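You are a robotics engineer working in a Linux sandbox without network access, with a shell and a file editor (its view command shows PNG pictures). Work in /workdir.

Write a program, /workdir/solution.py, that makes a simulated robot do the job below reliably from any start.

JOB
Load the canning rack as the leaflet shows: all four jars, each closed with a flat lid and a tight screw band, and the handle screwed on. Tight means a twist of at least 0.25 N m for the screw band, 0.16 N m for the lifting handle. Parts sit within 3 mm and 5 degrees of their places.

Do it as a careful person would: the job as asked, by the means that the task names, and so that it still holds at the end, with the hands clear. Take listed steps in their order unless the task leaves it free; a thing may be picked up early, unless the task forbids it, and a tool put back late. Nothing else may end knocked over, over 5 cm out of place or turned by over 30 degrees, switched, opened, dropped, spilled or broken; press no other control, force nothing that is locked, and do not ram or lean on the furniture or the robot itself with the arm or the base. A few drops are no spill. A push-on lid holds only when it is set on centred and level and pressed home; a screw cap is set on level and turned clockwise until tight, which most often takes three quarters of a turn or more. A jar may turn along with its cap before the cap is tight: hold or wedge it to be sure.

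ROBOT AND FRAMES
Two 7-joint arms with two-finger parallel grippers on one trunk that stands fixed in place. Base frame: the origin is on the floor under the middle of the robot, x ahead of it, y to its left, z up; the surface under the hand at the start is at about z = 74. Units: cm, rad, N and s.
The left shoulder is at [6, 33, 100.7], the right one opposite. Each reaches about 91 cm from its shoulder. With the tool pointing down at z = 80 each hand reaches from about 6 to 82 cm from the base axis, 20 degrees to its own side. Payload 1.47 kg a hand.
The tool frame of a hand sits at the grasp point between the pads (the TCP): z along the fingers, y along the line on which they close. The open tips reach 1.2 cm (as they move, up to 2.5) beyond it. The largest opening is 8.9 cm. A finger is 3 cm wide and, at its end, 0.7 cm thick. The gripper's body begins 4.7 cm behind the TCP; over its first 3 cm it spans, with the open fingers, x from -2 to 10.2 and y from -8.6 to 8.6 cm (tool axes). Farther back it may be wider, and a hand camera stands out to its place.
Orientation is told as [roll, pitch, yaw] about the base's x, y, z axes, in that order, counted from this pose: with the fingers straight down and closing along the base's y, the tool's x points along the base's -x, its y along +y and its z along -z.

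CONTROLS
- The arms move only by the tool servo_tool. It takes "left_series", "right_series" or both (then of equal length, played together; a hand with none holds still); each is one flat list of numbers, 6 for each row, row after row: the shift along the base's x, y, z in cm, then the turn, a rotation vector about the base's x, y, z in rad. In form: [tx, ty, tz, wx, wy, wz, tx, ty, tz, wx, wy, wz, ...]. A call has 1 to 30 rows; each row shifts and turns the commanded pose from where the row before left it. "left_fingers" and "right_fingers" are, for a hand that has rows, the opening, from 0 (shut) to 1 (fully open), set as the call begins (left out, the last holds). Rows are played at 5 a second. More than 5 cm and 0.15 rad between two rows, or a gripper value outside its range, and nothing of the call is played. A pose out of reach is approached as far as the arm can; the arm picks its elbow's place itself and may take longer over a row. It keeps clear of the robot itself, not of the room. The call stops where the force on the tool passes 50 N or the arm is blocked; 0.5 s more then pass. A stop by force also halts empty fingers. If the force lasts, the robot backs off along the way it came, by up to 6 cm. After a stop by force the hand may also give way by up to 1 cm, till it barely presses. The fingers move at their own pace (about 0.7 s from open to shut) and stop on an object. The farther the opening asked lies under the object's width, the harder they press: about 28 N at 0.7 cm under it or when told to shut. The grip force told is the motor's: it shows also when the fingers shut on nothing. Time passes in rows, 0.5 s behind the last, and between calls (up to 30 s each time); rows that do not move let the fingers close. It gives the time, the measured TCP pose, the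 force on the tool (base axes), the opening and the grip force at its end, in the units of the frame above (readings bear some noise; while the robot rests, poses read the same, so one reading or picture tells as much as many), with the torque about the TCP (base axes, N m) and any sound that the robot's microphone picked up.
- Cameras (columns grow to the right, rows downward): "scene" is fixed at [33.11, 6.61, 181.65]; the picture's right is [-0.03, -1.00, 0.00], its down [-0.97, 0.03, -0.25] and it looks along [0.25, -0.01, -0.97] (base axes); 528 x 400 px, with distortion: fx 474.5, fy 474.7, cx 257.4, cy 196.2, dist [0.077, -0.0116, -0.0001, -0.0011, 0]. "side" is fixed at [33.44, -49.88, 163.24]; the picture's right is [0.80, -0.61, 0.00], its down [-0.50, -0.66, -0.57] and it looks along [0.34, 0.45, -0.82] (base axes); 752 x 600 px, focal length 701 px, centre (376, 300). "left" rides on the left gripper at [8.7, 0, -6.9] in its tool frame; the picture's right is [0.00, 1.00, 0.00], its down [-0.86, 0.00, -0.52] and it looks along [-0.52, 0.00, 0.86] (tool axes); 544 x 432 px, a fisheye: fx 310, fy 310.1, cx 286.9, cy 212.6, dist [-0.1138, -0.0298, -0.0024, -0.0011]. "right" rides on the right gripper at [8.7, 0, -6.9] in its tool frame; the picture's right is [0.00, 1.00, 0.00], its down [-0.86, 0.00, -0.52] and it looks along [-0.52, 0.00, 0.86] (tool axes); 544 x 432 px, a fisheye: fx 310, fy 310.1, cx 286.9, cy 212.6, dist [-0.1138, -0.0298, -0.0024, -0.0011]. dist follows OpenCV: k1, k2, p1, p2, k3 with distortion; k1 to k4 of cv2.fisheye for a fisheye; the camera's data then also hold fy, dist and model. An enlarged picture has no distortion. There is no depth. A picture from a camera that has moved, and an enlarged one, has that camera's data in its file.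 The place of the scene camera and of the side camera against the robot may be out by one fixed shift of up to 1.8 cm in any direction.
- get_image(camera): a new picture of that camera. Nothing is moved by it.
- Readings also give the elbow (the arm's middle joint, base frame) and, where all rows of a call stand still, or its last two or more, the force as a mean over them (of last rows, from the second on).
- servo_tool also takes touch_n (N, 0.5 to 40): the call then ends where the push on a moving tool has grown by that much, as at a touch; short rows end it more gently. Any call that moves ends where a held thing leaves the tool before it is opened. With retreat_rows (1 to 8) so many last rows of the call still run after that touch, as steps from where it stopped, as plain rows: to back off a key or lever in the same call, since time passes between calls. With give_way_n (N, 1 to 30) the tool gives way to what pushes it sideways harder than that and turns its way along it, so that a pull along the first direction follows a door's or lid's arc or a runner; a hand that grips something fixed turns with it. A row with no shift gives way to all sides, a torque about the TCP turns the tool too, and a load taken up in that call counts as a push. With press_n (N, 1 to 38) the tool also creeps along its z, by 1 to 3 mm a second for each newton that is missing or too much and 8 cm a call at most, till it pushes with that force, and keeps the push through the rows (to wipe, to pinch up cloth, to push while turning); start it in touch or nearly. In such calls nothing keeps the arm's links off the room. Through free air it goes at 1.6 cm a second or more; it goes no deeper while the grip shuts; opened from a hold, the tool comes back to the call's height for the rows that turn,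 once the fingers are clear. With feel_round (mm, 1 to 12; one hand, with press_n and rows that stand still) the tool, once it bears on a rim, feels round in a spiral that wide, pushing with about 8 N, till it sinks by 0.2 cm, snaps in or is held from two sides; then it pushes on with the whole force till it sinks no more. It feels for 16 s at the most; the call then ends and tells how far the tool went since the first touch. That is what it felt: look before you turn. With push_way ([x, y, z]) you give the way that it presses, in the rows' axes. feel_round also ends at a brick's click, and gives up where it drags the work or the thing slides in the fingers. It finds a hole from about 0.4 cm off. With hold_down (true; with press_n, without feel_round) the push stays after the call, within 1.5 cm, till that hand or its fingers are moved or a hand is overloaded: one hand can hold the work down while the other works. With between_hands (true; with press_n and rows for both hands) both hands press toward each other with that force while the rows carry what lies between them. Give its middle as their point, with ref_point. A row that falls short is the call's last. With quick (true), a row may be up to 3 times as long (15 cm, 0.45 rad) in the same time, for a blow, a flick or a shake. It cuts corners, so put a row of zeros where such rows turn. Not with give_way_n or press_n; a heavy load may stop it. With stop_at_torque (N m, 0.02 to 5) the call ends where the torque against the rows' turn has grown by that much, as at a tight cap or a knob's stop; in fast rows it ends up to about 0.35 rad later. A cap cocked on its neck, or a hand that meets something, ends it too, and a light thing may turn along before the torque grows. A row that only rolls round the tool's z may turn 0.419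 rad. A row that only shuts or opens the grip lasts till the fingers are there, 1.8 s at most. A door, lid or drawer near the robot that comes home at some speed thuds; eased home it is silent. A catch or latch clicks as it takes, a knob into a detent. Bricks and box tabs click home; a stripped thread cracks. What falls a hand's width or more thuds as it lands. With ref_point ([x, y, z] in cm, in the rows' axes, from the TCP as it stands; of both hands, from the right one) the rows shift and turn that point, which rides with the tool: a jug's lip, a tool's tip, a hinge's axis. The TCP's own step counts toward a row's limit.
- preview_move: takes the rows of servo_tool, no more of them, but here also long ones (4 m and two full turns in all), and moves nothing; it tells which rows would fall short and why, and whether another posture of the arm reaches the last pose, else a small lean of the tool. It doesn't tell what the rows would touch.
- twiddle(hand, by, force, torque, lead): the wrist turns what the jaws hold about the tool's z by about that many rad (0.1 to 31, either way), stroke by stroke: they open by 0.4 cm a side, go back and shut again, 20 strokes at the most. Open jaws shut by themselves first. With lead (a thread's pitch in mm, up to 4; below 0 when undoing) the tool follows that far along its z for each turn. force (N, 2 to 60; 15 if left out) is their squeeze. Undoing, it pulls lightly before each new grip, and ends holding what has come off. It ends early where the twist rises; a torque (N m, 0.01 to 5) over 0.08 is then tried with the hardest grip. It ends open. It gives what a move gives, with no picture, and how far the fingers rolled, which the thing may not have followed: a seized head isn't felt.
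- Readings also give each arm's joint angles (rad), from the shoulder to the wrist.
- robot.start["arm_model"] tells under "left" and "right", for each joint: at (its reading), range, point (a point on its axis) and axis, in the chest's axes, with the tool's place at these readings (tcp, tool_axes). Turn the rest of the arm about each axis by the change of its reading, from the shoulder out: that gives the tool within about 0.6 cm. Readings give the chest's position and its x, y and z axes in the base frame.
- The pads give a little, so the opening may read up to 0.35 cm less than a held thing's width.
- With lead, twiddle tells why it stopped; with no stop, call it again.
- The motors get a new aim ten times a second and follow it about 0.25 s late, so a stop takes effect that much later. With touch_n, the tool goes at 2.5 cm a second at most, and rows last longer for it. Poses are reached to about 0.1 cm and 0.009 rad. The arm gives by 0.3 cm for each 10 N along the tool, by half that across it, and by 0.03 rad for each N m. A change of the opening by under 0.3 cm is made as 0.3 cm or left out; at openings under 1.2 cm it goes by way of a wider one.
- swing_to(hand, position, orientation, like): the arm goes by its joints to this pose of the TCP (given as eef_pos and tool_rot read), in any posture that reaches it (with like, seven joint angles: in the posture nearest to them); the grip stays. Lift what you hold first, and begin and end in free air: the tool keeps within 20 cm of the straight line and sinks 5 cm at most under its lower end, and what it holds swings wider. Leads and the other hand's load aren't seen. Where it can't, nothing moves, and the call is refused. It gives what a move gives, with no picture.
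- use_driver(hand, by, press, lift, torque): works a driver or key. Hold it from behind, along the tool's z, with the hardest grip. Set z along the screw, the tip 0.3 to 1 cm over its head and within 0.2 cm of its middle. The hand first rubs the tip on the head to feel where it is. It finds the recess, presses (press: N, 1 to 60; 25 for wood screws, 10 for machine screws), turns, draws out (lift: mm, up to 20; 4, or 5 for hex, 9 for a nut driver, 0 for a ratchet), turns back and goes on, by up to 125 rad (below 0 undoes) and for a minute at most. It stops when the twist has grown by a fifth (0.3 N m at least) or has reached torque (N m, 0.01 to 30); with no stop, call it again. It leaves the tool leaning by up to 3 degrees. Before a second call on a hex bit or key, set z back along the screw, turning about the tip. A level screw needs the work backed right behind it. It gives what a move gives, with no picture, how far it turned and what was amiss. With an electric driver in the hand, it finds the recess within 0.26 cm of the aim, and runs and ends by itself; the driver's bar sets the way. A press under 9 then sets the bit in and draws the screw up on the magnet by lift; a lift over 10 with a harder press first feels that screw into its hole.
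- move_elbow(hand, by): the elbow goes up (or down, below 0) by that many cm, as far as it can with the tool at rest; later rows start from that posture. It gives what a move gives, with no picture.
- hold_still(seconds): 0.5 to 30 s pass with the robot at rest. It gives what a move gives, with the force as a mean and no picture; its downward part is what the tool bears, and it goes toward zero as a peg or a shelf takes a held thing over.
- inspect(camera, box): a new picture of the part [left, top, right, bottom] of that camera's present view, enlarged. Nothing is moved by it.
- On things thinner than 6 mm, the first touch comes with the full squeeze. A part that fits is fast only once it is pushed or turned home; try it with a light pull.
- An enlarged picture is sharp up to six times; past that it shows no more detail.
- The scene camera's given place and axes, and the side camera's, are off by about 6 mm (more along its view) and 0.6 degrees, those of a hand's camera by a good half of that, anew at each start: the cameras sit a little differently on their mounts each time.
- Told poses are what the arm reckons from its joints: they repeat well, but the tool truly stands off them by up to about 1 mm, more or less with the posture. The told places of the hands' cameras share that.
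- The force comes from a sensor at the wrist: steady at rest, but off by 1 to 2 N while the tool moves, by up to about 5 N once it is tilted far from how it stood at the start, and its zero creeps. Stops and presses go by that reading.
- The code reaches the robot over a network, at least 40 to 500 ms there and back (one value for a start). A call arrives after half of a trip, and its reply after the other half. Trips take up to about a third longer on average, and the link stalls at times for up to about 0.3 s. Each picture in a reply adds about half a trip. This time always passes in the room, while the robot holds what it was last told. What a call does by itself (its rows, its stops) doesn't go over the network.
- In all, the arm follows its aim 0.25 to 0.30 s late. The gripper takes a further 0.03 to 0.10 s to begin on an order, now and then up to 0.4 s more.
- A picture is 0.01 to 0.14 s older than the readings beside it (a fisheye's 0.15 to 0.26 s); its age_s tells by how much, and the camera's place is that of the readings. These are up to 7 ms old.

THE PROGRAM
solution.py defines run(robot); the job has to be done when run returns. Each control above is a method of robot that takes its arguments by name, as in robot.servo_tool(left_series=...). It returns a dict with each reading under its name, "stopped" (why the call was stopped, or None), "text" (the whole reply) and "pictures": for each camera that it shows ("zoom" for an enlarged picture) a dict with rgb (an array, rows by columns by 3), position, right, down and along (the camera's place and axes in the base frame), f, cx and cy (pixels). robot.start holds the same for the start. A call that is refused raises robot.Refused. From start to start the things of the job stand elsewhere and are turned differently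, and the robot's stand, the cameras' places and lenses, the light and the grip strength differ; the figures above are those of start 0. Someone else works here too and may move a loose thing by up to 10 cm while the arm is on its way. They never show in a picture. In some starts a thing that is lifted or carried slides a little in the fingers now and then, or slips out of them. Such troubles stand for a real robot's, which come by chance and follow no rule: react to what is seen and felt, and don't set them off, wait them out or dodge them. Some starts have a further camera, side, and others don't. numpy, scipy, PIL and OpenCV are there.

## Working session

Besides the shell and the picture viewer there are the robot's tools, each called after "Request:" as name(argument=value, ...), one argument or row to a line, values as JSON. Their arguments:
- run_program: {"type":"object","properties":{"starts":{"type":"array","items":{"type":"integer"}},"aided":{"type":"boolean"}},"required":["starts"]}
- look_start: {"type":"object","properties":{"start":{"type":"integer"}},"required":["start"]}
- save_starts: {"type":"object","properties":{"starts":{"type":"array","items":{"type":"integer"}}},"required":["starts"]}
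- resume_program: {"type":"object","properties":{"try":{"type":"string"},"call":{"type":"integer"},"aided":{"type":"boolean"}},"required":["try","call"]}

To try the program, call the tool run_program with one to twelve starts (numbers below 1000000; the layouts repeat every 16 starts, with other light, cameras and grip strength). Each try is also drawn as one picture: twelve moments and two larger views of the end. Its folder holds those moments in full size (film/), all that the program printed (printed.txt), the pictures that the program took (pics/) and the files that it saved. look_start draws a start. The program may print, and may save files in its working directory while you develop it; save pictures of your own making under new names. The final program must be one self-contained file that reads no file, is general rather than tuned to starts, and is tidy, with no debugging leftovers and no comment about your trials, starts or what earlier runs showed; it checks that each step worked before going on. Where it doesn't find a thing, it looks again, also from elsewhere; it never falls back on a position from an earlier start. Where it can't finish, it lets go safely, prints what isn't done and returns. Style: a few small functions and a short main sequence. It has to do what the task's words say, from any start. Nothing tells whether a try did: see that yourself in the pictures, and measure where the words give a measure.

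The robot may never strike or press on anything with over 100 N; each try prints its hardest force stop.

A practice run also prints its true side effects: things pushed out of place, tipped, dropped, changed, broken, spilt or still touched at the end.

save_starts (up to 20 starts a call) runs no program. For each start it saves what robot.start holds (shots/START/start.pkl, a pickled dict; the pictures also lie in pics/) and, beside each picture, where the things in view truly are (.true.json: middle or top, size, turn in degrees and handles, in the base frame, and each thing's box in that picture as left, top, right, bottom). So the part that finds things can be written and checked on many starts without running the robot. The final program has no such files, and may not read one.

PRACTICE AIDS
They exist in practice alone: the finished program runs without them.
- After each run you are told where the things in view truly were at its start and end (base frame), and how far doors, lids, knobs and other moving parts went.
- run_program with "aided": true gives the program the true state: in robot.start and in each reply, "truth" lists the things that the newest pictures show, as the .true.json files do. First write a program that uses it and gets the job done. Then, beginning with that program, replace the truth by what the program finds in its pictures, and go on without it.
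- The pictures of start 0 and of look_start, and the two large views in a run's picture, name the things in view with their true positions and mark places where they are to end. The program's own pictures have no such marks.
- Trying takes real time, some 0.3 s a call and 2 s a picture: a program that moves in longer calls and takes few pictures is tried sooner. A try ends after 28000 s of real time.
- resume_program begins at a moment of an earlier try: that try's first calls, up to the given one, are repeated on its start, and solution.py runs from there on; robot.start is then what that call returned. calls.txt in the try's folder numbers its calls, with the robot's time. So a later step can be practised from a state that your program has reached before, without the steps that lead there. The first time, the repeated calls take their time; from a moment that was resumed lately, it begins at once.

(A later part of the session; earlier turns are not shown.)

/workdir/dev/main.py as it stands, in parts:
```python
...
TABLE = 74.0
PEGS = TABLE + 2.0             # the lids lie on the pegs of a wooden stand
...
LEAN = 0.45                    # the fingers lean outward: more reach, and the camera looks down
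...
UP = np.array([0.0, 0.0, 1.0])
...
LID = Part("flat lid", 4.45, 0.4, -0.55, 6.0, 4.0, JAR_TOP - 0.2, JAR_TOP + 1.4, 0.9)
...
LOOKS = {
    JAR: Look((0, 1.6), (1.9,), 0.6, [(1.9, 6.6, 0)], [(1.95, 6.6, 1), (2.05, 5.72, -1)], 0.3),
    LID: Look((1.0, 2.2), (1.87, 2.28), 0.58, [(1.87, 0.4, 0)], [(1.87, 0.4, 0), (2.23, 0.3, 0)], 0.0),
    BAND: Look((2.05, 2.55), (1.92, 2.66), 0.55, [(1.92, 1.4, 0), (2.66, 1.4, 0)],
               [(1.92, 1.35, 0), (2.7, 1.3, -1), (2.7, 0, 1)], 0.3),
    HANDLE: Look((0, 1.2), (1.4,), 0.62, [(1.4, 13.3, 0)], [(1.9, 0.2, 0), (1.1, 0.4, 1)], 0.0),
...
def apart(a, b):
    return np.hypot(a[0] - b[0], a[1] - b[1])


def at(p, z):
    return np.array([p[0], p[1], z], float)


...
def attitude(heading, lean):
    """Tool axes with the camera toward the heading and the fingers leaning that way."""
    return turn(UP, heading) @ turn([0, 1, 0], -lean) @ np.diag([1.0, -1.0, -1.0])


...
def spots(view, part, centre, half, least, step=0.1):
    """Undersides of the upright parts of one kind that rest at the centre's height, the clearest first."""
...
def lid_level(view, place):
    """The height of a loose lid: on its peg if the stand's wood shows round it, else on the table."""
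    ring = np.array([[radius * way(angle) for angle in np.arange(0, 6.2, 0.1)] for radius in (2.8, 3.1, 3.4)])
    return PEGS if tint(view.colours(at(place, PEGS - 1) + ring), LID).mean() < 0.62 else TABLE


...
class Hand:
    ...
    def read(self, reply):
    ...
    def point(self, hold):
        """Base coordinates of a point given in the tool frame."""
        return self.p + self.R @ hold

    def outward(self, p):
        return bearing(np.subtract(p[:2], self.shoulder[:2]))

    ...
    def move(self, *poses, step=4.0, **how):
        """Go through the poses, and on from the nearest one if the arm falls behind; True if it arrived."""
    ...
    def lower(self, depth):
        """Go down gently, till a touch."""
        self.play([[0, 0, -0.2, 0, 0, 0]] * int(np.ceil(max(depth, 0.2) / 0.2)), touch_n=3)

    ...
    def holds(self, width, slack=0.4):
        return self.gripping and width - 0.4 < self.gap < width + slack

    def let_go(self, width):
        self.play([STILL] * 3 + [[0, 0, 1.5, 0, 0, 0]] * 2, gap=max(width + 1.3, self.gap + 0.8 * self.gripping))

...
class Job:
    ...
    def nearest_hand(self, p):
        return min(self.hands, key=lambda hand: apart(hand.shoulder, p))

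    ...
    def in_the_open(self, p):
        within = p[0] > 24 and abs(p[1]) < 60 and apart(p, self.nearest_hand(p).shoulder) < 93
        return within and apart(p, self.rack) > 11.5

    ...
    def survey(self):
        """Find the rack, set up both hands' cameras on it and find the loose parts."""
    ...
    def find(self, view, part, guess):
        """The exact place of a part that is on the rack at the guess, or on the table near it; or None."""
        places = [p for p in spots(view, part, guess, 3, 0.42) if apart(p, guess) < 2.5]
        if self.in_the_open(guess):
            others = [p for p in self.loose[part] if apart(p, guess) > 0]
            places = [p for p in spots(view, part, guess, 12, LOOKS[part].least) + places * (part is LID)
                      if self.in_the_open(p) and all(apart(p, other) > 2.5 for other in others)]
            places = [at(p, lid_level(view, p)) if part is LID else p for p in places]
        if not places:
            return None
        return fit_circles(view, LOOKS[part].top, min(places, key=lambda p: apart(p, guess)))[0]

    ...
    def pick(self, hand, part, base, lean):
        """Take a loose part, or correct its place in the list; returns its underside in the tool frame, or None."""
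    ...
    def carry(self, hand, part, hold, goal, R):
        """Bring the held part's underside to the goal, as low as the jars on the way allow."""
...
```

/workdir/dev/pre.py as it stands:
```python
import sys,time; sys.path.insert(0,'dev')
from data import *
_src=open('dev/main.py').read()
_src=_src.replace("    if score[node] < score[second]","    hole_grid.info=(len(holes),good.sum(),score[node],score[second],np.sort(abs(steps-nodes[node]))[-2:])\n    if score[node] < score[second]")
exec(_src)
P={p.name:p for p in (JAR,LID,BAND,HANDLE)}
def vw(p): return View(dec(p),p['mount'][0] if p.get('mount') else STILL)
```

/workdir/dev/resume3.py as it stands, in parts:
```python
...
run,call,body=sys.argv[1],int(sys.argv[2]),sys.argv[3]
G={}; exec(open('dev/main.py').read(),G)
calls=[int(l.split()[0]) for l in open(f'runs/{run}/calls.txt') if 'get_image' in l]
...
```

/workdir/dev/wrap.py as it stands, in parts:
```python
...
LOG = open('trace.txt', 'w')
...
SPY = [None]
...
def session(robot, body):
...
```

View /workdir/v/a.png

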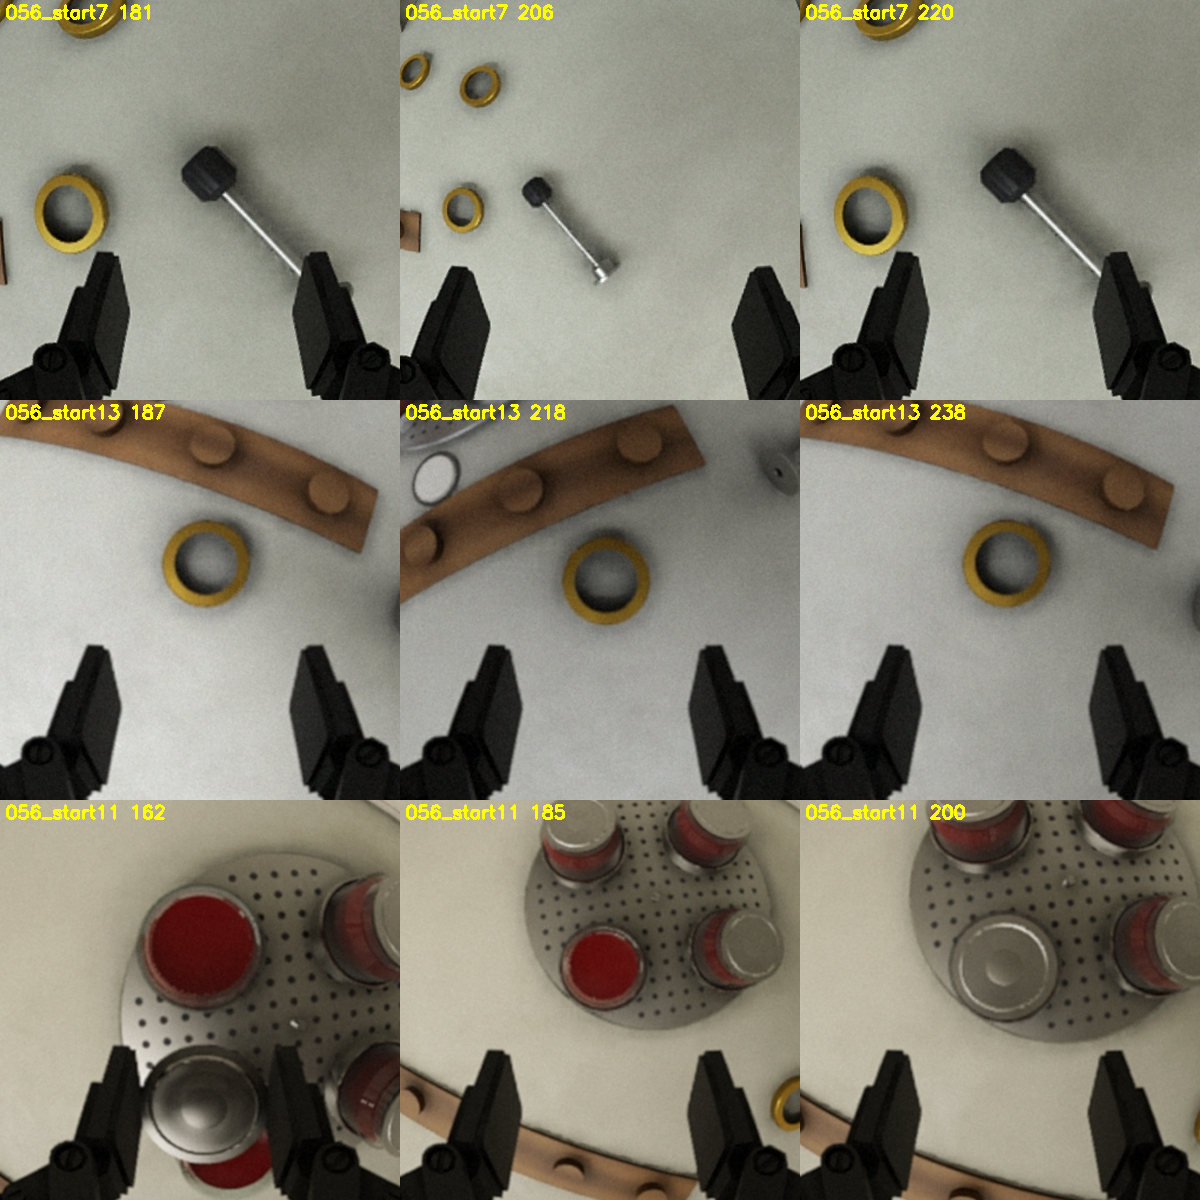

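```bash
cd /workdir && for s in 1 3 4 7 11 13; do echo "== $s"; awk '/install +LID/{f=1} f' runs/056_start$s/trace.txt | grep -E 'DROP|clear_heading|grip .* LID.*False|search|Trouble:' | sed -E 's/ +/ /g' | cut -c1-200 | head -14; done
```

```text
== 1
>> 98 DROP flat lid 4 [53.28 -5.12 85.34] [([55.9, -7.1, 74.2], 0)]
 = 130 search LID -> [[55.61 -6.76 76. ]] 
>> 140 DROP flat lid 4 [55.92 -7.08 85.99] [([56.9, -5.8, 74.2], 0)]
 = 148 search LID -> [[55.97 -4.14 76. ]] 
== 3
>> 92 DROP flat lid 2 [48.23 -4.01 83.04] [([45.4, -2.4, 75.0], 27)]
 = 124 search LID -> [[44.73 -2.57 76. ]] 
<run_path>.Trouble: a flat lid lies upside down
== 4
>> 96 DROP flat lid 3 [ 44.03 -17.54 85.21] [([57.7, -14.9, 74.2], 180)]
 = 128 search LID -> [[ 57.09 -14.76 76. ]] 
<run_path>.Trouble: a flat lid lies upside down
== 7
>> 101 DROP flat lid 4 [56.93 6.59 85.38] [([60.5, 4.9, 74.8], 21)]
 = 136 search LID -> [[ 57.77 -35.19 76. ]] 
 = 142 grip right LID [ 57.58 -35.66 74. ] -0.042 0.450 -> False 
 = 144 clear_heading [ 57.15 -35.98 74. ] [71.18 4.19 74.9 ] -0.058 -> -0.058 
 = 148 grip right LID [ 57.15 -35.98 74. ] -0.058 0.450 -> False 
 = 154 search LID -> [[ 58.06 -33.86 76. ]] 
 = 161 grip right LID [ 57.66 -36.14 74. ] -0.016 0.450 -> False 
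 = 163 clear_heading [ 57.7 -35.95 74. ] [71.18 4.19 74.9 ] -0.057 -> -0.057 
 = 167 grip right LID [ 57.7 -35.95 74. ] -0.057 0.450 -> False 
 = 173 grip right LID [ 57.72 -35.98 74. ] -0.057 0.450 -> False 
 = 175 clear_heading [ 57.7 -35.98 74. ] [71.18 4.19 74.9 ] -0.057 -> -0.057 
 = 179 grip right LID [ 57.7 -35.98 74. ] -0.057 0.450 -> False 
 = 185 grip right LID [ 57.73 -35.95 74. ] -0.057 0.450 -> False 
 = 187 clear_heading [ 57.76 -35.96 74. ] [71.18 4.19 74.9 ] -0.057 -> -0.057 
== 11
>> 138 DROP flat lid 2 [ 48.93 -20.21 83.03] [([56.6, -25.9, 74.2], 0)]
 = 170 search LID -> [[ 55.69 -25.79 76. ]] 
>> 180 DROP flat lid 4 [ 56.67 -25.95 85.98] [([53.7, -27.6, 74.2], 0)]
 = 188 search LID -> [[ 53.45 -26.74 76. ]] 
== 13
>> 98 DROP flat lid 4 [ 59.17 -14.77 85.36] [([61.6, -14.2, 74.5], 10)]
 = 130 search LID -> [[ 61.18 -14.5 76. ]] 
>> 140 DROP flat lid 4 [ 61.7 -14.14 85.93] [([52.3, -6.0, 74.2], 0)]
 = 148 search LID -> [[51.87 -7.66 76. ]] 
 = 161 search LID -> [[52.55 -6.48 76. ] [ 49.95 -16.07 76. ]] 
 = 179 grip right LID [ 50.7 -16.71 74. ] 0.368 0.450 -> False 
 = 181 clear_heading [ 49.93 -16.25 74. ] [ 74.59 -11.8 74.9 ] 0.364 -> 0.564 
 = 185 grip right LID [ 49.93 -16.25 74. ] 0.564 0.450 -> False 
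 = 191 grip right LID [ 50.17 -16.15 74. ] 0.364 0.450 -> False 
 = 193 clear_heading [ 50.19 -16.11 74. ] [ 74.59 -11.8 74.9 ] 0.365 -> 0.665 
 = 197 grip right LID [ 50.19 -16.11 74. ] 0.665 0.450 -> False 
 = 203 grip right LID [ 50.18 -16.19 74. ] -0.135 0.450 -> False 
 = 205 clear_heading [ 50.2 -16.15 74. ] [ 74.59 -11.8 74.9 ] 0.364 -> 0.364 
 = 209 grip right LID [ 50.2 -16.15 74. ] 0.364 0.450 -> False 
```

```bash
cd /workdir && python3 - <<'E'
s=open('dev/main.py').read()
def rep(old,new):
    global s
    assert s.count(old)==1,(s.count(old),old)
    s=s.replace(old,new)
rep('''        places = [p for p in spots(view, part, guess, 3, 0.42) if apart(p, guess) < 2.5]
        if self.in_the_open(guess):
            others = [p for p in self.loose[part] if apart(p, guess) > 0]
            places = [p for p in spots(view, part, guess, 12, LOOKS[part].least) + places * (part is LID)
                      if self.in_the_open(p) and all(apart(p, other) > 2.5 for other in others)]
            places = [at(p, lid_level(view, p)) if part is LID else p for p in places]
''','''        if self.in_the_open(guess):
            others = [p for p in self.loose[part] if apart(p, guess) > 0]
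            places = [p for p in spots(view, part, guess, 12, LOOKS[part].least)
                      if self.in_the_open(p) and all(apart(p, other) > 2.5 for other in others)]
            places = [at(p, lid_level(view, p)) if part is LID else p for p in places]
        else:
            places = [p for p in spots(view, part, guess, 3, 0.42) if apart(p, guess) < 2.5]
''')
open('dev/main.py','w').write(s)
E
cat dev/resume.py; echo ----; cat dev/resume3.py; ls runs | grep 350021; grep -c . runs/049_start350021/calls.txt; awk '{print $1,$2,$3,$4,$5,$6}' runs/049_start350021/calls.txt | sed -n 1,3p
```

```text
# usage: resume.py run call 'body source'  -> solution.py for resume_program
import sys,pickle,numpy as np,re
run,call,body=sys.argv[1],int(sys.argv[2]),sys.argv[3]
L=[p for p in pickle.load(open(f'runs/{run}/log.pkl','rb')) if p['n']<=call]
m={}
for p in L:
    if p['mount']: m[p['cam']]=list(map(float,p['mount'][0]))
S=pickle.load(open('shots/0/start.pkl','rb'))
am={k:{'point':np.array(v['point']).tolist()} for k,v in S['arm_model'].items() if k in('left','right')}
exec(open('dev/pre.py').read())
yaw=None
for p in L:
    if p['mount'] and np.any(p['mount'][0]):
        g=hole_grid(vw(p),p['rack'])
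        if g is not None:
            yaw=(0 if yaw is None else yaw); yaw+=(g[1]-yaw+np.pi/4)%(np.pi/2)-np.pi/4
            if p['n']>40: break
src=open('dev/main.py').read()+open('dev/wrap.py').read()+f'''
def body(job):
    for h in job.hands: h.mount=np.array({m}[h.name]); h.parked=h.p[2]>100
    job.rack=np.array({list(map(float,L[-1]['rack']))}); job.yaw={yaw}
{body}
class R2:
    def __init__(s,r):
        s.r=r; s.Refused=r.Refused; s.start=dict(r.hold_still(seconds=0.5)); s.start['arm_model']={am}; s.start['pictures']={{'scene':0}}
    def __getattr__(s,n): return getattr(s.r,n)
def run(robot): session(R2(robot),body)
'''
open('solution.py','w').write(src)
----
# usage: resume3.py run call 'body source' [extra.py] -> solution.py for resume_program; state rebuilt from the try's pictures
import sys,json,glob,pickle,cv2,numpy as np
run,call,body=sys.argv[1],int(sys.argv[2]),sys.argv[3]
G={}; exec(open('dev/main.py').read(),G)
calls=[int(l.split()[0]) for l in open(f'runs/{run}/calls.txt') if 'get_image' in l]
fs=sorted([f for f in glob.glob(f'runs/{run}/pics/*.png') if '/000_' not in f],key=lambda f:int(f.split('/')[-1].split('_')[0]))
def load(f):
    p=json.load(open(f[:-4]+'.json')); p['rgb']=cv2.imread(f)[...,::-1].copy(); p['position']=np.array(p['position']); p['cam']=f[:-4].split('_')[-1]; return p
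P=[load(f) for n,f in zip(calls,fs) if n<=call]
rack=G['rack_outline'](G['View'](P[0]))
m={h:G['camera_mount']([p for p in P if p['cam']==h][:3],rack).tolist() for h in ('left','right')}
yaw=0.0
for p in P:
    if p['cam'] in m:
        g=G['hole_grid'](G['View'](p,m[p['cam']]),rack)
        if g is not None: rack=g[0]; yaw+=(g[1]-yaw+np.pi/4)%(np.pi/2)-np.pi/4
print('rack',rack,'yaw',yaw,'cups',[(rack+6.63*G['way'](yaw+np.pi/4+k*np.pi/2)).round(1)[:2].tolist() for k in range(4)])
S=pickle.load(open('shots/0/start.pkl','rb'))
am={k:{'point':np.array(v['point']).tolist()} for k,v in S['arm_model'].items() if k in('left','right')}
src=open('dev/main.py').read()+open('dev/wrap.py').read()+f'''
def body(job):
    for h in job.hands: h.mount=np.array({m}[h.name]); h.parked=h.p[2]>100
    job.rack=np.array({rack.tolist()}); job.yaw={yaw}
{body}
class R2:
    def __init__(s,r):
        s.r=r; s.Refused=r.Refused; s.start=dict(r.hold_still(seconds=0.5)); s.start['arm_model']={am}; s.start['pictures']={{'scene':0}}
    def __getattr__(s,n): return getattr(s.r,n)
def run(robot): session(R2(robot),body)
'''
if len(sys.argv)>4: src+=open(sys.argv[4]).read()
open('solution.py','w').write(src)
049_start350021
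053_start350021
217
1 3.5 s swing_to  
2 6.9 s swing_to  
3 7.1 s get_image  
```

```bash
cd /workdir && head -c 600 runs/053_start350021/trace.txt; echo; grep -E '^>>' runs/053_start350021/trace.txt | head; awk '{printf "%s:%s ", $1, substr($4,1,3)}' runs/049_start350021/calls.txt | cut -c500-1500; python3 dev/resume3.py 055_start2 187 "    job.fitted[JAR]=[0,1,2,3]; job.install(LID,1)"
```

```text
      . 1 servo r [] [ 56.42 -10.68  85.38] [-0.    0.45 -2.72] F [-0.4 -0.1  0.1] T [ 0.01 -0.05 -0.01] 3.95 0.1 q [-0.05  0.26  0.43  2.29 -0.38  0.18  0.28] 
      . 2 servo r ['right_fingers'] [ 43.66 -13.3   87.45] [ 0.    0.45 -2.66] F [ 0.  -0.1 -0.1] T [ 0.   -0.02  0.01] 5.95 0.0 q [-0.01 -0.22  0.57  2.73  0.47  0.16 -0.34] 
      pic 0 3 right
DONE
      . 4 servo r [] [ 43.68 -13.23  99.03] [ 0.    0.45 -2.66] F [-0.5 -0.2  0. ] T [ 0.02 -0.09  0.  ] 5.95 0.0 q [-0.01 -0.51  0.48  2.57  0.41  0.61 -0.3 ] 
      . 5 swing r [] [ 41.93 -48.16 106.03] [-0.01  0.45  2.84] F [-0.3 -0.5 
et 74:ser 75:ser 76:ser 77:ser 78:ser 79:get 80:ser 81:swi 82:ser 83:get 84:ser 85:ser 86:ser 87:ser 88:ser 89:ser 90:get 91:ser 92:get 93:ser 94:get 95:ser 96:ser 97:ser 98:ser 99:get 100:ser 101:ser 102:ser 103:ser 104:get 105:ser 106:get 107:ser 108:ser 109:ser 110:ser 111:get 112:ser 113:ser 114:ser 115:ser 116:get 117:ser 118:get 119:ser 120:ser 121:ser 122:ser 123:get 124:ser 125:ser 126:ser 127:ser 128:get 129:ser 130:swi 131:get 132:ser 133:get 134:ser 135:ser 136:ser 137:ser 138:ser 139:get 140:ser 141:ser 142:ser 143:ser 144:ser 145:get 146:ser 147:ser 148:ser 149:ser 150:ser 151:get 152:ser 153:ser 154:ser 155:ser 156:ser 157:get 158:ser 159:ser 160:ser 161:ser 162:ser 163:get 164:ser 165:ser 166:ser 167:ser 168:ser 169:get 170:ser 171:ser 172:ser 173:ser 174:ser 175:get 176:ser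 177:ser 178:ser 179:ser 180:ser 181:get 182:ser 183:ser 184:ser 185:ser 186:ser 187:get 188:ser 189:ser 190:ser 191:ser 192:ser 193:get 194:ser 195:ser 196:ser 197:ser 198:ser 199:get 200:ser 201:ser 
rack [70.58713175  2.23745085 74.9       ] yaw -0.11494027976690813 cups [[75.8, 6.4], [66.5, 7.4], [65.4, -1.9], [74.7, -3.0]]
```

Request:
resume_program(
  try="055_start2",
  call=187,
  aided=true,
)

```text
start 2: the program ran to its end; ended at 403 s after 25 calls; force stops 0; side effects: none; picture: runs/057_start2/film.png
truly, at the start (base frame, cm): canning rack middle [70.7, 2.4, 75.4], turned 174.0 degrees; canning jar middle [88.1, 30.2, 77.3], turned 174.0 degrees; flat lid middle [51.3, 19.0, 76.2], turned -91.0 degrees; canning jar middle [62.2, 18.6, 77.3], turned -87.0 degrees; flat lid middle [51.1, 11.0, 76.2], turned -91.0 degrees; canning jar middle [78.3, 26.1, 77.3], turned -52.0 degrees; flat lid middle [50.9, 3.0, 76.2], turned -91.0 degrees; canning jar middle [55.8, 28.1, 77.3], turned -81.0 degrees; flat lid middle [50.7, -5.0, 76.2], turned -91.0 degrees; screw band middle [76.5, -22.7, 74.7], turned 87.0 degrees; screw band middle [66.0, -23.8, 74.7], turned 171.0 degrees; screw band middle [59.6, -13.8, 74.7], turned -177.0 degrees; screw band middle [55.2, -40.7, 74.7], turned -48.0 degrees; lifting handle middle [45.3, -20.2, 75.7], turned -160.0 degrees; lid stand middle [51.0, 7.0, 75.0], turned -91.0 degrees
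truly, at the end (base frame, cm): canning rack middle [70.7, 2.4, 75.4], turned 174.0 degrees; canning jar middle [66.6, 7.5, 78.2], turned 55.0 degrees; flat lid middle [76.0, 6.4, 81.5], turned -94.0 degrees; canning jar middle [74.8, -2.7, 78.2], turned -106.0 degrees; flat lid middle [65.7, -1.7, 81.5], turned -107.0 degrees; canning jar middle [75.9, 6.5, 78.2], turned -80.0 degrees; flat lid middle [66.6, 7.5, 81.5], turned -97.0 degrees; canning jar middle [65.6, -1.7, 78.2], turned 151.0 degrees; flat lid middle [74.7, -2.7, 81.5], turned -100.0 degrees; screw band middle [76.5, -22.7, 74.7], turned 87.0 degrees; screw band middle [66.0, -23.8, 74.7], turned 171.0 degrees; screw band middle [59.6, -13.8, 74.7], turned -177.0 degrees; screw band middle [55.2, -40.7, 74.7], turned -48.0 degrees; lifting handle middle [45.3, -20.2, 75.7], turned -160.0 degrees
DONE 21
```

```bash
cd /workdir && python3 dev/resume3.py 049_start350021 128 "    job.fitted[JAR]=[0,1,2,3]
    for cup in range(4):
        if job.find_on_rack(job.nearest_hand(job.place_of(LID,cup)),LID,cup) is None: job.install(LID,cup); break"
```

```text
rack [70.36135401 -6.74441386 74.9       ] yaw -0.02580839651527933 cups [[75.2, -2.2], [65.8, -1.9], [65.6, -11.3], [74.9, -11.6]]
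```

Request:
resume_program(
  try="049_start350021",
  call=128,
  aided=true,
)

```text
start 350021: the program ran to its end; ended at 256 s after 23 calls; force stops 0; side effects: none; picture: runs/058_start350021/film.png
truly, at the start (base frame, cm): canning rack middle [70.4, -6.7, 75.4], turned -2.0 degrees; canning jar middle [60.3, 16.3, 77.3], turned 67.0 degrees; flat lid middle [49.9, 6.7, 76.2], turned -90.0 degrees; canning jar middle [65.0, 29.3, 77.3], turned 100.0 degrees; flat lid middle [50.0, -1.3, 76.2], turned -90.0 degrees; canning jar middle [39.3, -5.8, 77.3], turned 139.0 degrees; flat lid middle [50.0, -9.3, 76.2], turned -90.0 degrees; canning jar middle [75.1, 17.2, 77.3], turned -9.0 degrees; flat lid middle [50.0, -17.3, 76.2], turned -90.0 degrees; screw band middle [55.8, -36.1, 74.7], turned 65.0 degrees; screw band middle [66.3, -31.4, 74.7], turned -62.0 degrees; screw band middle [79.4, -28.9, 74.7], turned 76.0 degrees; screw band middle [55.2, -27.1, 74.7], turned 150.0 degrees; lifting handle middle [80.4, -44.7, 75.7], turned 102.0 degrees; lid stand middle [50.0, -5.3, 75.0], turned -90.0 degrees
truly, at the end (base frame, cm): canning rack middle [73.3, -7.7, 75.4], turned 13.0 degrees; canning jar middle [76.7, -2.1, 78.2], turned 64.0 degrees; flat lid middle [49.9, 6.7, 76.2], turned -90.0 degrees; canning jar middle [67.6, -4.3, 78.2], turned 88.0 degrees; flat lid middle [76.6, -2.1, 81.5], turned -100.0 degrees; canning jar middle [69.8, -14.5, 79.0], turned 61.0 degrees; flat lid middle [75.1, -16.4, 75.1], turned -64.0 degrees; canning jar middle [79.0, -11.1, 78.2], turned -14.0 degrees; flat lid middle [50.0, -17.3, 76.2], turned -90.0 degrees; screw band middle [55.8, -36.1, 74.7], turned 65.0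 degrees; screw band middle [66.3, -31.4, 74.7], turned -62.0 degrees; screw band middle [79.4, -28.9, 74.7], turned 76.0 degrees; screw band middle [55.2, -27.1, 74.7], turned 150.0 degrees; lifting handle middle [80.4, -44.7, 75.7], turned 102.0 degrees
DONE 19
```

```bash
cd /workdir && cut -c1-220 runs/058_start350021/trace.txt | sed -E 's/ +/ /g' | head -50; sed -n 120,135p runs/049_start350021/calls.txt
```

```text
 . 1 servo r ['right_fingers'] [70.73 -4.14 87.53] [ 0. 0.45 -2.72] F [-0.4 -0.2 0.3] T [ 0.04 -0.05 0.02] 6.01 0.0 q [ 0.31 0.63 0.12 1.6 -0.14 0.46 0.09] 
 pic 0 2 right
 = 2 find_rack -> True err [-0.08 -0.11] 0.4
 = 2 find LID [76.69 -2.17 81.3 ] -> None 
 . 3 servo r ['right_fingers'] [72.29 -4.11 92.45] [ 0. 0.44 -2.73] F [-0.3 -0.1 0.2] T [ 0. -0.05 0.01] 6.01 0.0 q [ 0.31 0.62 0.13 1.47 -0.13 0.62 0.08] 
 pic 1 4 right
 = 4 find_rack -> True err [-0.03 -0.09] 0.5
 = 4 find LID [76.74 -2.14 81.3 ] -> None 
>> 4 install LID 0
 . 5 servo r [] [66.8 -6.52 99.04] [ 0. 0.44 -2.73] F [-0.3 -0.1 0.5] T [ 0. -0.03 0.01] 6.01 0.1 q [ 0.28 0.35 0.15 1.69 -0.09 0.67 0.06] 
 . 6 swing r [] [ 42.01 -48. 106.05] [0. 0.45 2.85] F [-0.1 0. 0.2] T [ 0.01 -0.01 0.02] 6.01 0.1 q [-0.39 -0.65 -0.02 2.51 0.05 0.84 -0.14] 
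 pic 2 7 scene
 = 7 search LID -> [[49.5 6.46 76. ] [ 49.32 -17.7 76. ] [49.65 -1.54 76. ]] 
 . 8 servo r ['right_fingers'] [45.77 -4.3 87.39] [ 0. 0.45 -2.52] F [-0.5 -0.1 0.2] T [ 0.01 -0.08 -0.01] 6.01 0.0 q [ 0.11 0.01 0.51 2.52 -0.05 0.16 0.05] 
 pic 3 9 right
 = 9 find LID [49.65 -1.54 76. ] -> [50. -1.37 76. ] err [-0. -0.07 -0. ]
 . 10 servo r [] [49.88 -1.4 80.11] [-0. 0.45 -2.52] F [-0.2 0. 0.2] T [-0.01 -0.02 0. ] 6.01 0.0 q [ 0.37 0.36 0.17 2.33 -0.57 0.02 0.46] 
 . 11 servo r ['touch_n'] [49.96 -1.41 78.14] [ 0. 0.45 -2.52] F [-0.1 -0.3 0. ] T [ 0.04 -0.03 0.03] 6.01 0.0 q [ 0.44 0.41 0.09 2.31 -0.6 -0.02 0.49] 
 . 12 servo r ['right_fingers'] [49.96 -1.42 78.16] [ 0. 0.45 -2.52] F [-0.2 -0.3 0. ] T [ 0.03 -0.05 0.03] 4.45 18.6 q [ 0.44 0.41 0.09 2.31 -0.6 -0.02 0.49] 
 = 12 grip right LID [50. -1.37 76. ] 0.624 0.450 -> True 
 = 12 pick right LID [49.65 -1.54 76. ] 0.450 -> [-0.88 -0. 1.98] 
 . 13 servo r [] [71.3 -4.44 85.03] [-0. 0.45 -2.72] F [-0.1 -0.2 0.1] T [ 0.02 -0.02 0.02] 4.45 18.1 q [ 0.17 0.7 0.28 1.58 -0.36 0.44 0.22] 
 pic 4 14 right
 = 14 find_rack 0.200 -> True err [-0.08 -0.09] 0.5
 = 14 find JAR [76.68 -2.14 74.9 ] -> [76.56 -2.12 74.9 ] err [-0.04 -0.12 0. ]
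 = 14 held_place LID [71.37 -4.4 82.87] -> [71.38 -4.46 82.87] err [-0.02 -0.06 -0.03]
 . 15 servo r [] [76.45 -2.17 85.02] [ 0. 0.45 -2.74] F [-0.2 -0.1 0.3] T [ 0.01 -0.02 0.02] 4.45 18.8 q [ 0.24 0.91 0.27 1.22 -0.34 0.61 0.19] 
 . 16 servo r ['touch_n'] [76.56 -2.09 84.09] [ 0. 0.45 -2.74] F [-0.2 -0.1 0.6] T [ 0. -0.01 0.01] 4.45 18.9 q [ 0.24 0.93 0.26 1.21 -0.34 0.59 0.19] stopped in row 8 (right hand): the force on the tool
 = 16 seat right LID 0 [-0.89 0.06 1.97] 0.450 -> True 
 . 17 servo r ['right_fingers'] [76.45 -2.11 87.08] [ 0. 0.45 -2.74] F [-0.5 -0.2 -0.2] T [ 0.03 -0.09 0.01] 5.72 0.0 q [ 0.24 0.89 0.28 1.2 -0.33 0.65 0.18] 
 . 18 servo r ['right_fingers'] [72.25 -4.04 87.54] [ 0. 0.45 -2.73] F [-0.4 -0.2 0.2] T [ 0.03 -0.06 0.01] 6.03 0.1 q [ 0.18 0.7 0.28 1.51 -0.33 0.52 0.2 ] 
 pic 5 19 right
 = 19 find_rack -> True err [-0.1 -0.04] 0.5
 = 19 find LID [76.67 -2.09 81.3 ] -> [76.52 -2.08 81.3 ] err [-0.08 0.02 -0. ]
 = 19 place right LID 0 [-0.89 0.06 1.97] 0.450 -> True 
 = 19 install LID 0 -> None 
DONE
 . 20 servo r [] [66.85 -6.42 98.95] [ 0. 0.45 -2.73] F [-0.2 0. 0.3] T [ 0. -0.03 0. ] 6.03 0.0 q [ 0.09 0.36 0.37 1.7 -0.21 0.66 0.13] 
 . 21 swing r [] [ 42.05 -47.95 106.04] [0. 0.45 2.84] F [0. 0.4 0.1] T [-0.04 0. -0.02] 6.03 0.0 q [-0.39 -0.65 -0.02 2.5 0.04 0.84 -0.13] 
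 pic 6 22 scene
END {'name': 'canning rack', 'centre': [73.3, -7.7, 75.4], 'size': [20.4, 20.4, 2.9], 'yaw': 13.0, 'tilt': 0, 'foot_top_z': [74.0, 76.9]}
END {'name': 'canning jar', 'centre': [76.7, -2.1, 78.2], 'size': [5.6, 5.6, 6.6], 'yaw': 64.0, 'tilt': 0, 'foot_top_z': [74.9, 81.5]}
END {'name': 'flat lid', 'centre': [49.9, 6.7, 76.2], 'size': [4.5, 4.5, 0.4], 'yaw': -90.0, 'tilt': 0, 'foot_top_z': [76.0, 76.4]}
END {'name': 'canning jar', 'centre': [67.6, -4.3, 78.2], 'size': [5.6, 5.6, 6.6], 'yaw': 88.0, 'tilt': 0, 'foot_top_z': [74.9, 81.5]}
END {'name': 'flat lid', 'centre': [76.6, -2.1, 81.5], 'size': [4.5, 4.5, 0.4], 'yaw': -100.0, 'tilt': 0, 'foot_top_z': [81.3, 81.7]}
END {'name': 'canning jar', 'centre': [69.8, -14.5, 79.0], 'size': [5.6, 5.6, 6.6], 'yaw': 61.0, 'tilt': 50, 'foot_top_z': [74.1, 83.8]}
END {'name': 'flat lid', 'centre': [75.1, -16.4, 75.1], 'size': [4.5, 4.5, 0.4], 'yaw': -64.0, 'tilt': 180, 'foot_top_z': [74.9, 75.3]}
END {'name': 'canning jar', 'centre': [79.0, -11.1, 78.2], 'size': [5.6, 5.6, 6.6], 'yaw': -14.0, 'tilt': 0, 'foot_top_z': [74.9, 81.5]}
END {'name': 'flat lid', 'centre': [50.0, -17.3, 76.2], 'size': [4.5, 4.5, 0.4], 'yaw': -90.0, 'tilt': 0, 'foot_top_z': [76.0, 76.4]}
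END {'name': 'screw band', 'centre': [55.8, -36.1, 74.7], 'size': [5.4, 5.4, 1.4], 'yaw': 65.0, 'tilt': 0, 'foot_top_z': [74.0, 75.4]}
120 205.9 s servo_tool
121 207.1 s servo_tool
122 210.4 s servo_tool
123 210.6 s get_image
124 212.4 s servo_tool
125 214.8 s servo_tool
126 216.7 s servo_tool
127 218.3 s servo_tool
128 218.5 s get_image
129 220.6 s servo_tool
130 223.4 s swing_to
131 223.6 s get_image
132 227.9 s servo_tool
133 228.1 s get_image
134 229.9 s servo_tool
135 231.6 s servo_tool
```

View /workdir/runs/058_start350021/film.png

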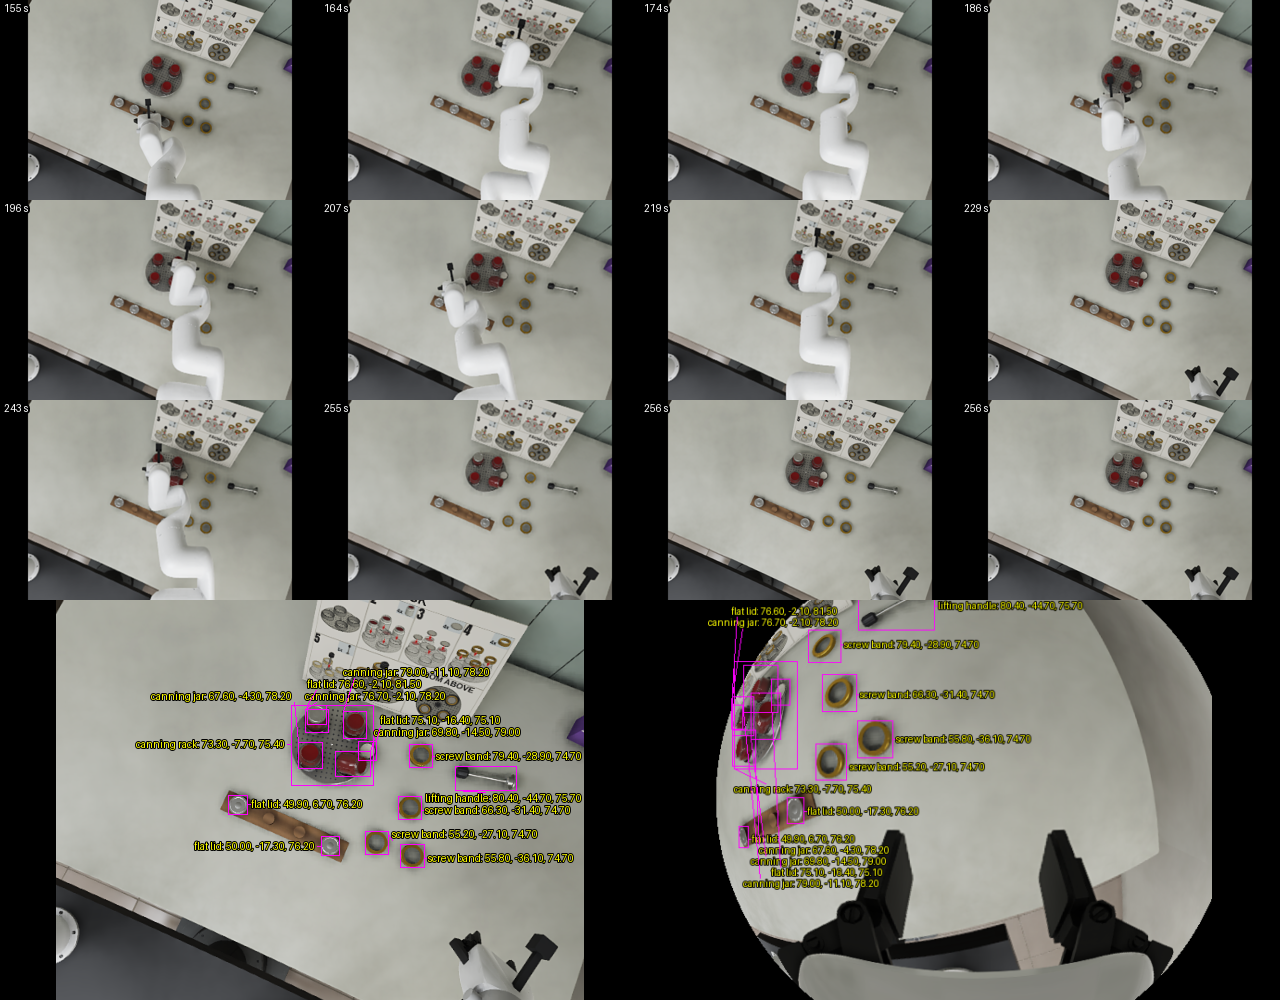

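```bash
cd /workdir && cat > dev/x9.py <<'E'

import random
def body(job):
    rnd = random.Random(int(abs(job.hands[0].p[0]) * 100) + 17)
    job.survey()
    lids = sorted(job.loose[LID], key=lambda p: p[1]); u = at(lids[-1] - lids[0], 0); u /= np.linalg.norm(u); n = np.cross(u, UP)
    for base in lids:
        hand = job.nearest_hand(base)
        hold = job.pick(hand, LID, base, LEAN); peg = hand.point(hold)
        for trial in range(2):
            for _ in range(50):
                spot = at(peg + rnd.uniform(-3, 3) * u + rnd.choice([1, -1]) * rnd.uniform(2.9, 4.2) * n, TABLE + 1.6)
                if apart(spot, job.rack) > 12.6 and all(apart(spot, p) > 5 for k in job.loose.values() for p in k): break
            R = attitude(hand.outward(spot), LEAN)
            job.carry(hand, LID, hold, spot + 2 * UP, R); hand.lower(2.0); hand.let_go(LID.width)
            job.loose[LID].append(at(spot, PEGS)); hold = None
            for k in range(7):
                cands = [p for p in job.loose[LID] if apart(p, spot) < 4]
                if not cands: job.loose[LID].append(at(spot, PEGS)); cands = job.loose[LID][-1:]
                hold = job.pick(hand, LID, cands[0], LEAN)
                if k == 0: t = min([t for t in SPY[0].truth if t['name'] == 'flat lid'], key=lambda t: apart(t['centre'], spot))
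                if hold is not None:
                    hand.move((hand.p + 4 * UP, hand.R))
                    if hand.holds(LID.width): break
                    hand.let_go(LID.width); hold = None
            print('>>', SPY[0].n, 'LEAN', t['centre'], t['tilt'], round((np.array(t['centre']) - peg) @ n, 1), 'tries', k + 1, hold is not None, file=LOG)
            if hold is None: break
        if hold is not None:
            job.carry(hand, LID, hold, at(peg, PEGS + 1), R); hand.lower(1.5); hand.let_go(LID.width); job.loose[LID].append(peg)
def run(robot): session(robot, body)
E
cat dev/main.py dev/wrap.py dev/x9.py > solution.py; python3 -m py_compile solution.py && echo ok
```

```text
ok
```

Request:
run_program(
  starts=[0,5,7,14],
  aided=true,
)

```text
start 0: the program ran to its end; ended at 178 s after 107 calls; force stops 0; side effects: none; picture: runs/059_start0/film.png
truly, at the start (base frame, cm): canning rack middle [69.5, 8.1, 75.4], turned 105.0 degrees; canning jar middle [70.3, 33.3, 77.3], turned -16.0 degrees; flat lid middle [52.0, 17.0, 76.2], turned -90.0 degrees; canning jar middle [66.4, 25.3, 77.3], turned -177.0 degrees; flat lid middle [52.0, 9.0, 76.2], turned -90.0 degrees; canning jar middle [79.8, 46.5, 77.3], turned 151.0 degrees; flat lid middle [52.0, 1.0, 76.2], turned -90.0 degrees; canning jar middle [86.8, 34.0, 77.3], turned 166.0 degrees; flat lid middle [52.0, -7.0, 76.2], turned -90.0 degrees; screw band middle [61.1, -14.5, 74.7], turned -176.0 degrees; screw band middle [80.7, -21.1, 74.7], turned -177.0 degrees; screw band middle [42.1, -3.6, 74.7], turned 98.0 degrees; screw band middle [51.7, -17.6, 74.7], turned 9.0 degrees; lifting handle middle [63.0, -36.6, 75.7], turned 157.0 degrees; lid stand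 middle [52.0, 5.0, 75.0], turned -90.0 degrees
truly, at the end (base frame, cm): canning rack middle [69.5, 8.1, 75.4], turned 105.0 degrees; canning jar middle [70.3, 33.3, 77.3], turned -16.0 degrees; flat lid middle [52.5, 17.8, 76.2], turned -90.0 degrees; canning jar middle [66.4, 25.3, 77.3], turned -177.0 degrees; flat lid middle [52.6, 10.7, 76.2], turned -80.0 degrees; canning jar middle [79.8, 46.5, 77.3], turned 151.0 degrees; flat lid middle [49.0, 4.7, 74.6], turned -90.0 degrees; canning jar middle [86.8, 34.0, 77.3], turned 166.0 degrees; flat lid middle [46.6, -5.8, 74.2], turned 172.0 degrees; screw band middle [61.1, -14.5, 74.7], turned -176.0 degrees; screw band middle [80.7, -21.1, 74.7], turned -177.0 degrees; screw band middle [42.0, -3.5, 74.7], turned 98.0 degrees; screw band middle [51.7, -17.6, 74.7], turned 9.0 degrees; lifting handle middle [63.0, -36.6, 75.7], turned 157.0 degrees
FAILED 104 ValueError('matmul: Input operand 1 does not have enough dimensions (has 0, gufunc core with signature (n?,k),(k,m?)->(n?,m?) requires 1)')

start 5: the program ran to its end; ended at 244 s after 167 calls; force stops 0; side effects: none; picture: runs/059_start5/film.png
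truly, at the start (base frame, cm): canning rack middle [70.4, -6.7, 75.4], turned -2.0 degrees; canning jar middle [60.3, 16.3, 77.3], turned 67.0 degrees; flat lid middle [49.9, 6.7, 76.2], turned -90.0 degrees; canning jar middle [65.0, 29.3, 77.3], turned 100.0 degrees; flat lid middle [50.0, -1.3, 76.2], turned -90.0 degrees; canning jar middle [39.3, -5.8, 77.3], turned 139.0 degrees; flat lid middle [50.0, -9.3, 76.2], turned -90.0 degrees; canning jar middle [75.1, 17.2, 77.3], turned -9.0 degrees; flat lid middle [50.0, -17.3, 76.2], turned -90.0 degrees; screw band middle [55.8, -36.1, 74.7], turned 65.0 degrees; screw band middle [66.3, -31.4, 74.7], turned -62.0 degrees; screw band middle [79.4, -28.9, 74.7], turned 76.0 degrees; screw band middle [55.2, -27.1, 74.7], turned 150.0 degrees; lifting handle middle [80.4, -44.7, 75.7], turned 102.0 degrees; lid stand middle [50.0, -5.3, 75.0], turned -90.0 degrees
truly, at the end (base frame, cm): canning rack middle [70.4, -6.7, 75.4], turned -2.0 degrees; canning jar middle [60.3, 16.3, 77.3], turned 67.0 degrees; flat lid middle [48.4, 4.1, 74.6], turned -93.0 degrees; canning jar middle [65.0, 29.3, 77.3], turned 100.0 degrees; flat lid middle [52.8, -3.9, 74.8], turned -20.0 degrees; canning jar middle [35.7, 3.0, 77.3], turned 144.0 degrees; flat lid middle [45.6, -9.7, 74.2], turned -96.0 degrees; canning jar middle [75.1, 17.2, 77.3], turned -9.0 degrees; flat lid middle [50.9, -16.3, 76.2], turned -111.0 degrees; screw band middle [55.8, -36.1, 74.7], turned 65.0 degrees; screw band middle [66.3, -31.4, 74.7], turned -62.0 degrees; screw band middle [79.4, -28.9, 74.7], turned 76.0 degrees; screw band middle [55.2, -27.1, 74.7], turned 150.0 degrees; lifting handle middle [80.4, -44.7, 75.7], turned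 102.0 degrees
DONE 164

start 7: the program ran to its end; ended at 188 s after 112 calls; force stops 0; side effects: none; picture: runs/059_start7/film.png
truly, at the start (base frame, cm): canning rack middle [70.9, 4.4, 75.4], turned 176.0 degrees; canning jar middle [42.0, 18.9, 77.3], turned -108.0 degrees; flat lid middle [55.0, 8.4, 76.2], turned -95.0 degrees; canning jar middle [78.0, 31.0, 77.3], turned -52.0 degrees; flat lid middle [54.3, 0.4, 76.2], turned -95.0 degrees; canning jar middle [54.8, 20.8, 77.3], turned -174.0 degrees; flat lid middle [53.6, -7.6, 76.2], turned -95.0 degrees; canning jar middle [65.8, 26.7, 77.3], turned 51.0 degrees; flat lid middle [52.8, -15.5, 76.2], turned -95.0 degrees; screw band middle [70.8, -27.8, 74.7], turned -154.0 degrees; screw band middle [55.5, -26.4, 74.7], turned 24.0 degrees; screw band middle [74.9, -16.3, 74.7], turned -102.0 degrees; screw band middle [91.2, -36.8, 74.7], turned 163.0 degrees; lifting handle middle [53.2, -39.1, 75.7], turned 40.0 degrees; lid stand middle [53.9, -3.6, 75.0], turned -95.0 degrees
truly, at the end (base frame, cm): canning rack middle [70.9, 4.4, 75.4], turned 176.0 degrees; canning jar middle [42.0, 18.9, 77.3], turned -108.0 degrees; flat lid middle [55.6, 10.1, 76.2], turned -96.0 degrees; canning jar middle [78.0, 31.0, 77.3], turned -52.0 degrees; flat lid middle [54.8, 2.1, 76.2], turned -96.0 degrees; canning jar middle [54.8, 20.8, 77.3], turned -174.0 degrees; flat lid middle [50.2, -8.4, 74.6], turned -112.0 degrees; canning jar middle [65.8, 26.7, 77.3], turned 51.0 degrees; flat lid middle [52.3, -18.1, 74.7], turned -55.0 degrees; screw band middle [70.8, -27.8, 74.7], turned -154.0 degrees; screw band middle [55.5, -26.4, 74.7], turned 24.0 degrees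; screw band middle [74.9, -16.3, 74.7], turned -102.0 degrees; screw band middle [91.2, -36.8, 74.7], turned 163.0 degrees; lifting handle middle [53.2, -39.1, 75.7], turned 40.0 degrees
FAILED 109 ValueError('matmul: Input operand 1 does not have enough dimensions (has 0, gufunc core with signature (n?,k),(k,m?)->(n?,m?) requires 1)')

start 14: the program ran to its end; ended at 256 s after 159 calls; force stops 0; side effects: none; picture: runs/059_start14/film.png
truly, at the start (base frame, cm): canning rack middle [67.3, 3.4, 75.4], turned -88.0 degrees; canning jar middle [80.1, 25.0, 77.3], turned -8.0 degrees; flat lid middle [43.9, 20.4, 76.2], turned -73.0 degrees; canning jar middle [61.6, 20.5, 77.3], turned -173.0 degrees; flat lid middle [46.2, 12.8, 76.2], turned -73.0 degrees; canning jar middle [71.4, 23.5, 77.3], turned 103.0 degrees; flat lid middle [48.5, 5.1, 76.2], turned -73.0 degrees; canning jar middle [68.8, 36.1, 77.3], turned 70.0 degrees; flat lid middle [50.8, -2.6, 76.2], turned -73.0 degrees; screw band middle [49.3, -29.1, 74.7], turned 52.0 degrees; screw band middle [77.6, -12.3, 74.7], turned 68.0 degrees; screw band middle [84.2, -23.2, 74.7], turned 118.0 degrees; screw band middle [61.7, -27.6, 74.7], turned 160.0 degrees; lifting handle middle [64.8, -17.8, 75.7], turned -170.0 degrees; lid stand middle [47.4, 8.9, 75.0], turned -73.0 degrees
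truly, at the end (base frame, cm): canning rack middle [67.3, 3.4, 75.4], turned -88.0 degrees; canning jar middle [80.1, 25.0, 77.3], turned -8.0 degrees; flat lid middle [47.1, 19.1, 74.7], turned -74.0 degrees; canning jar middle [61.6, 20.5, 77.3], turned -173.0 degrees; flat lid middle [46.2, 13.0, 76.2], turned -151.0 degrees; canning jar middle [71.4, 23.5, 77.3], turned 103.0 degrees; flat lid middle [46.4, 3.0, 74.6], turned 169.0 degrees; canning jar middle [68.8, 36.1, 77.3], turned 70.0 degrees; flat lid middle [51.8, -2.0, 76.2], turned -86.0 degrees; screw band middle [49.3, -29.1, 74.7], turned 52.0 degrees; screw band middle [77.6, -12.3, 74.7], turned 68.0 degrees; screw band middle [84.2, -23.2, 74.7], turned 118.0 degrees; screw band middle [61.7, -27.6, 74.7], turned 160.0 degrees; lifting handle middle [64.8, -17.8, 75.7], turned -170.0 degrees
DONE 156
```

```bash
cd /workdir && for s in 0 5 7 14; do echo "== $s"; grep -E 'LEAN|Trouble:|Error' runs/059_start$s/trace.txt | sed -E 's/ +/ /g' | cut -c1-200; done
```

```text
== 0
>> 49 LEAN [48.0, -8.4, 74.5] 11 -4.0 tries 7 False
>> 98 LEAN [48.9, 4.7, 74.7] 16 -3.0 tries 7 False
 hold = job.pick(hand, LID, base, LEAN); peg = hand.point(hold)
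ValueError: matmul: Input operand 1 does not have enough dimensions (has 0, gufunc core with signature (n?,k),(k,m?)->(n?,m?) requires 1)
== 5
>> 36 LEAN [45.9, -18.6, 74.5] 11 -4.2 tries 1 True
>> 46 LEAN [53.2, -18.9, 74.7] 15 3.1 tries 1 True
>> 71 LEAN [46.0, -10.2, 74.4] 6 -4.5 tries 7 False
>> 98 LEAN [47.2, -1.5, 74.5] 12 -3.8 tries 3 True
>> 112 LEAN [46.7, 0.9, 74.5] 12 -4.3 tries 2 True
>> 164 LEAN [48.4, 4.3, 74.6] 15 -3.2 tries 7 False
== 7
>> 36 LEAN [48.9, -16.7, 74.6] 12 -3.8 tries 1 True
>> 51 LEAN [48.9, -14.9, 74.5] 11 -3.9 tries 2 True
>> 101 LEAN [50.3, -8.4, 74.6] 15 -3.2 tries 7 False
 hold = job.pick(hand, LID, base, LEAN); peg = hand.point(hold)
ValueError: matmul: Input operand 1 does not have enough dimensions (has 0, gufunc core with signature (n?,k),(k,m?)->(n?,m?) requires 1)
== 14
>> 38 LEAN [55.4, -1.2, 74.4] 6 4.7 tries 2 True
>> 54 LEAN [56.4, -3.5, 74.2] 0 5.0 tries 2 True
>> 79 LEAN [51.7, 8.5, 74.5] 10 4.2 tries 2 True
>> 93 LEAN [51.9, 9.1, 74.4] 6 4.5 tries 2 True
>> 115 LEAN [43.0, 11.7, 74.6] 12 -3.6 tries 2 True
>> 129 LEAN [48.6, 17.1, 74.6] 14 3.4 tries 2 True
>> 156 LEAN [47.1, 19.1, 74.7] 18 3.4 tries 7 False
```

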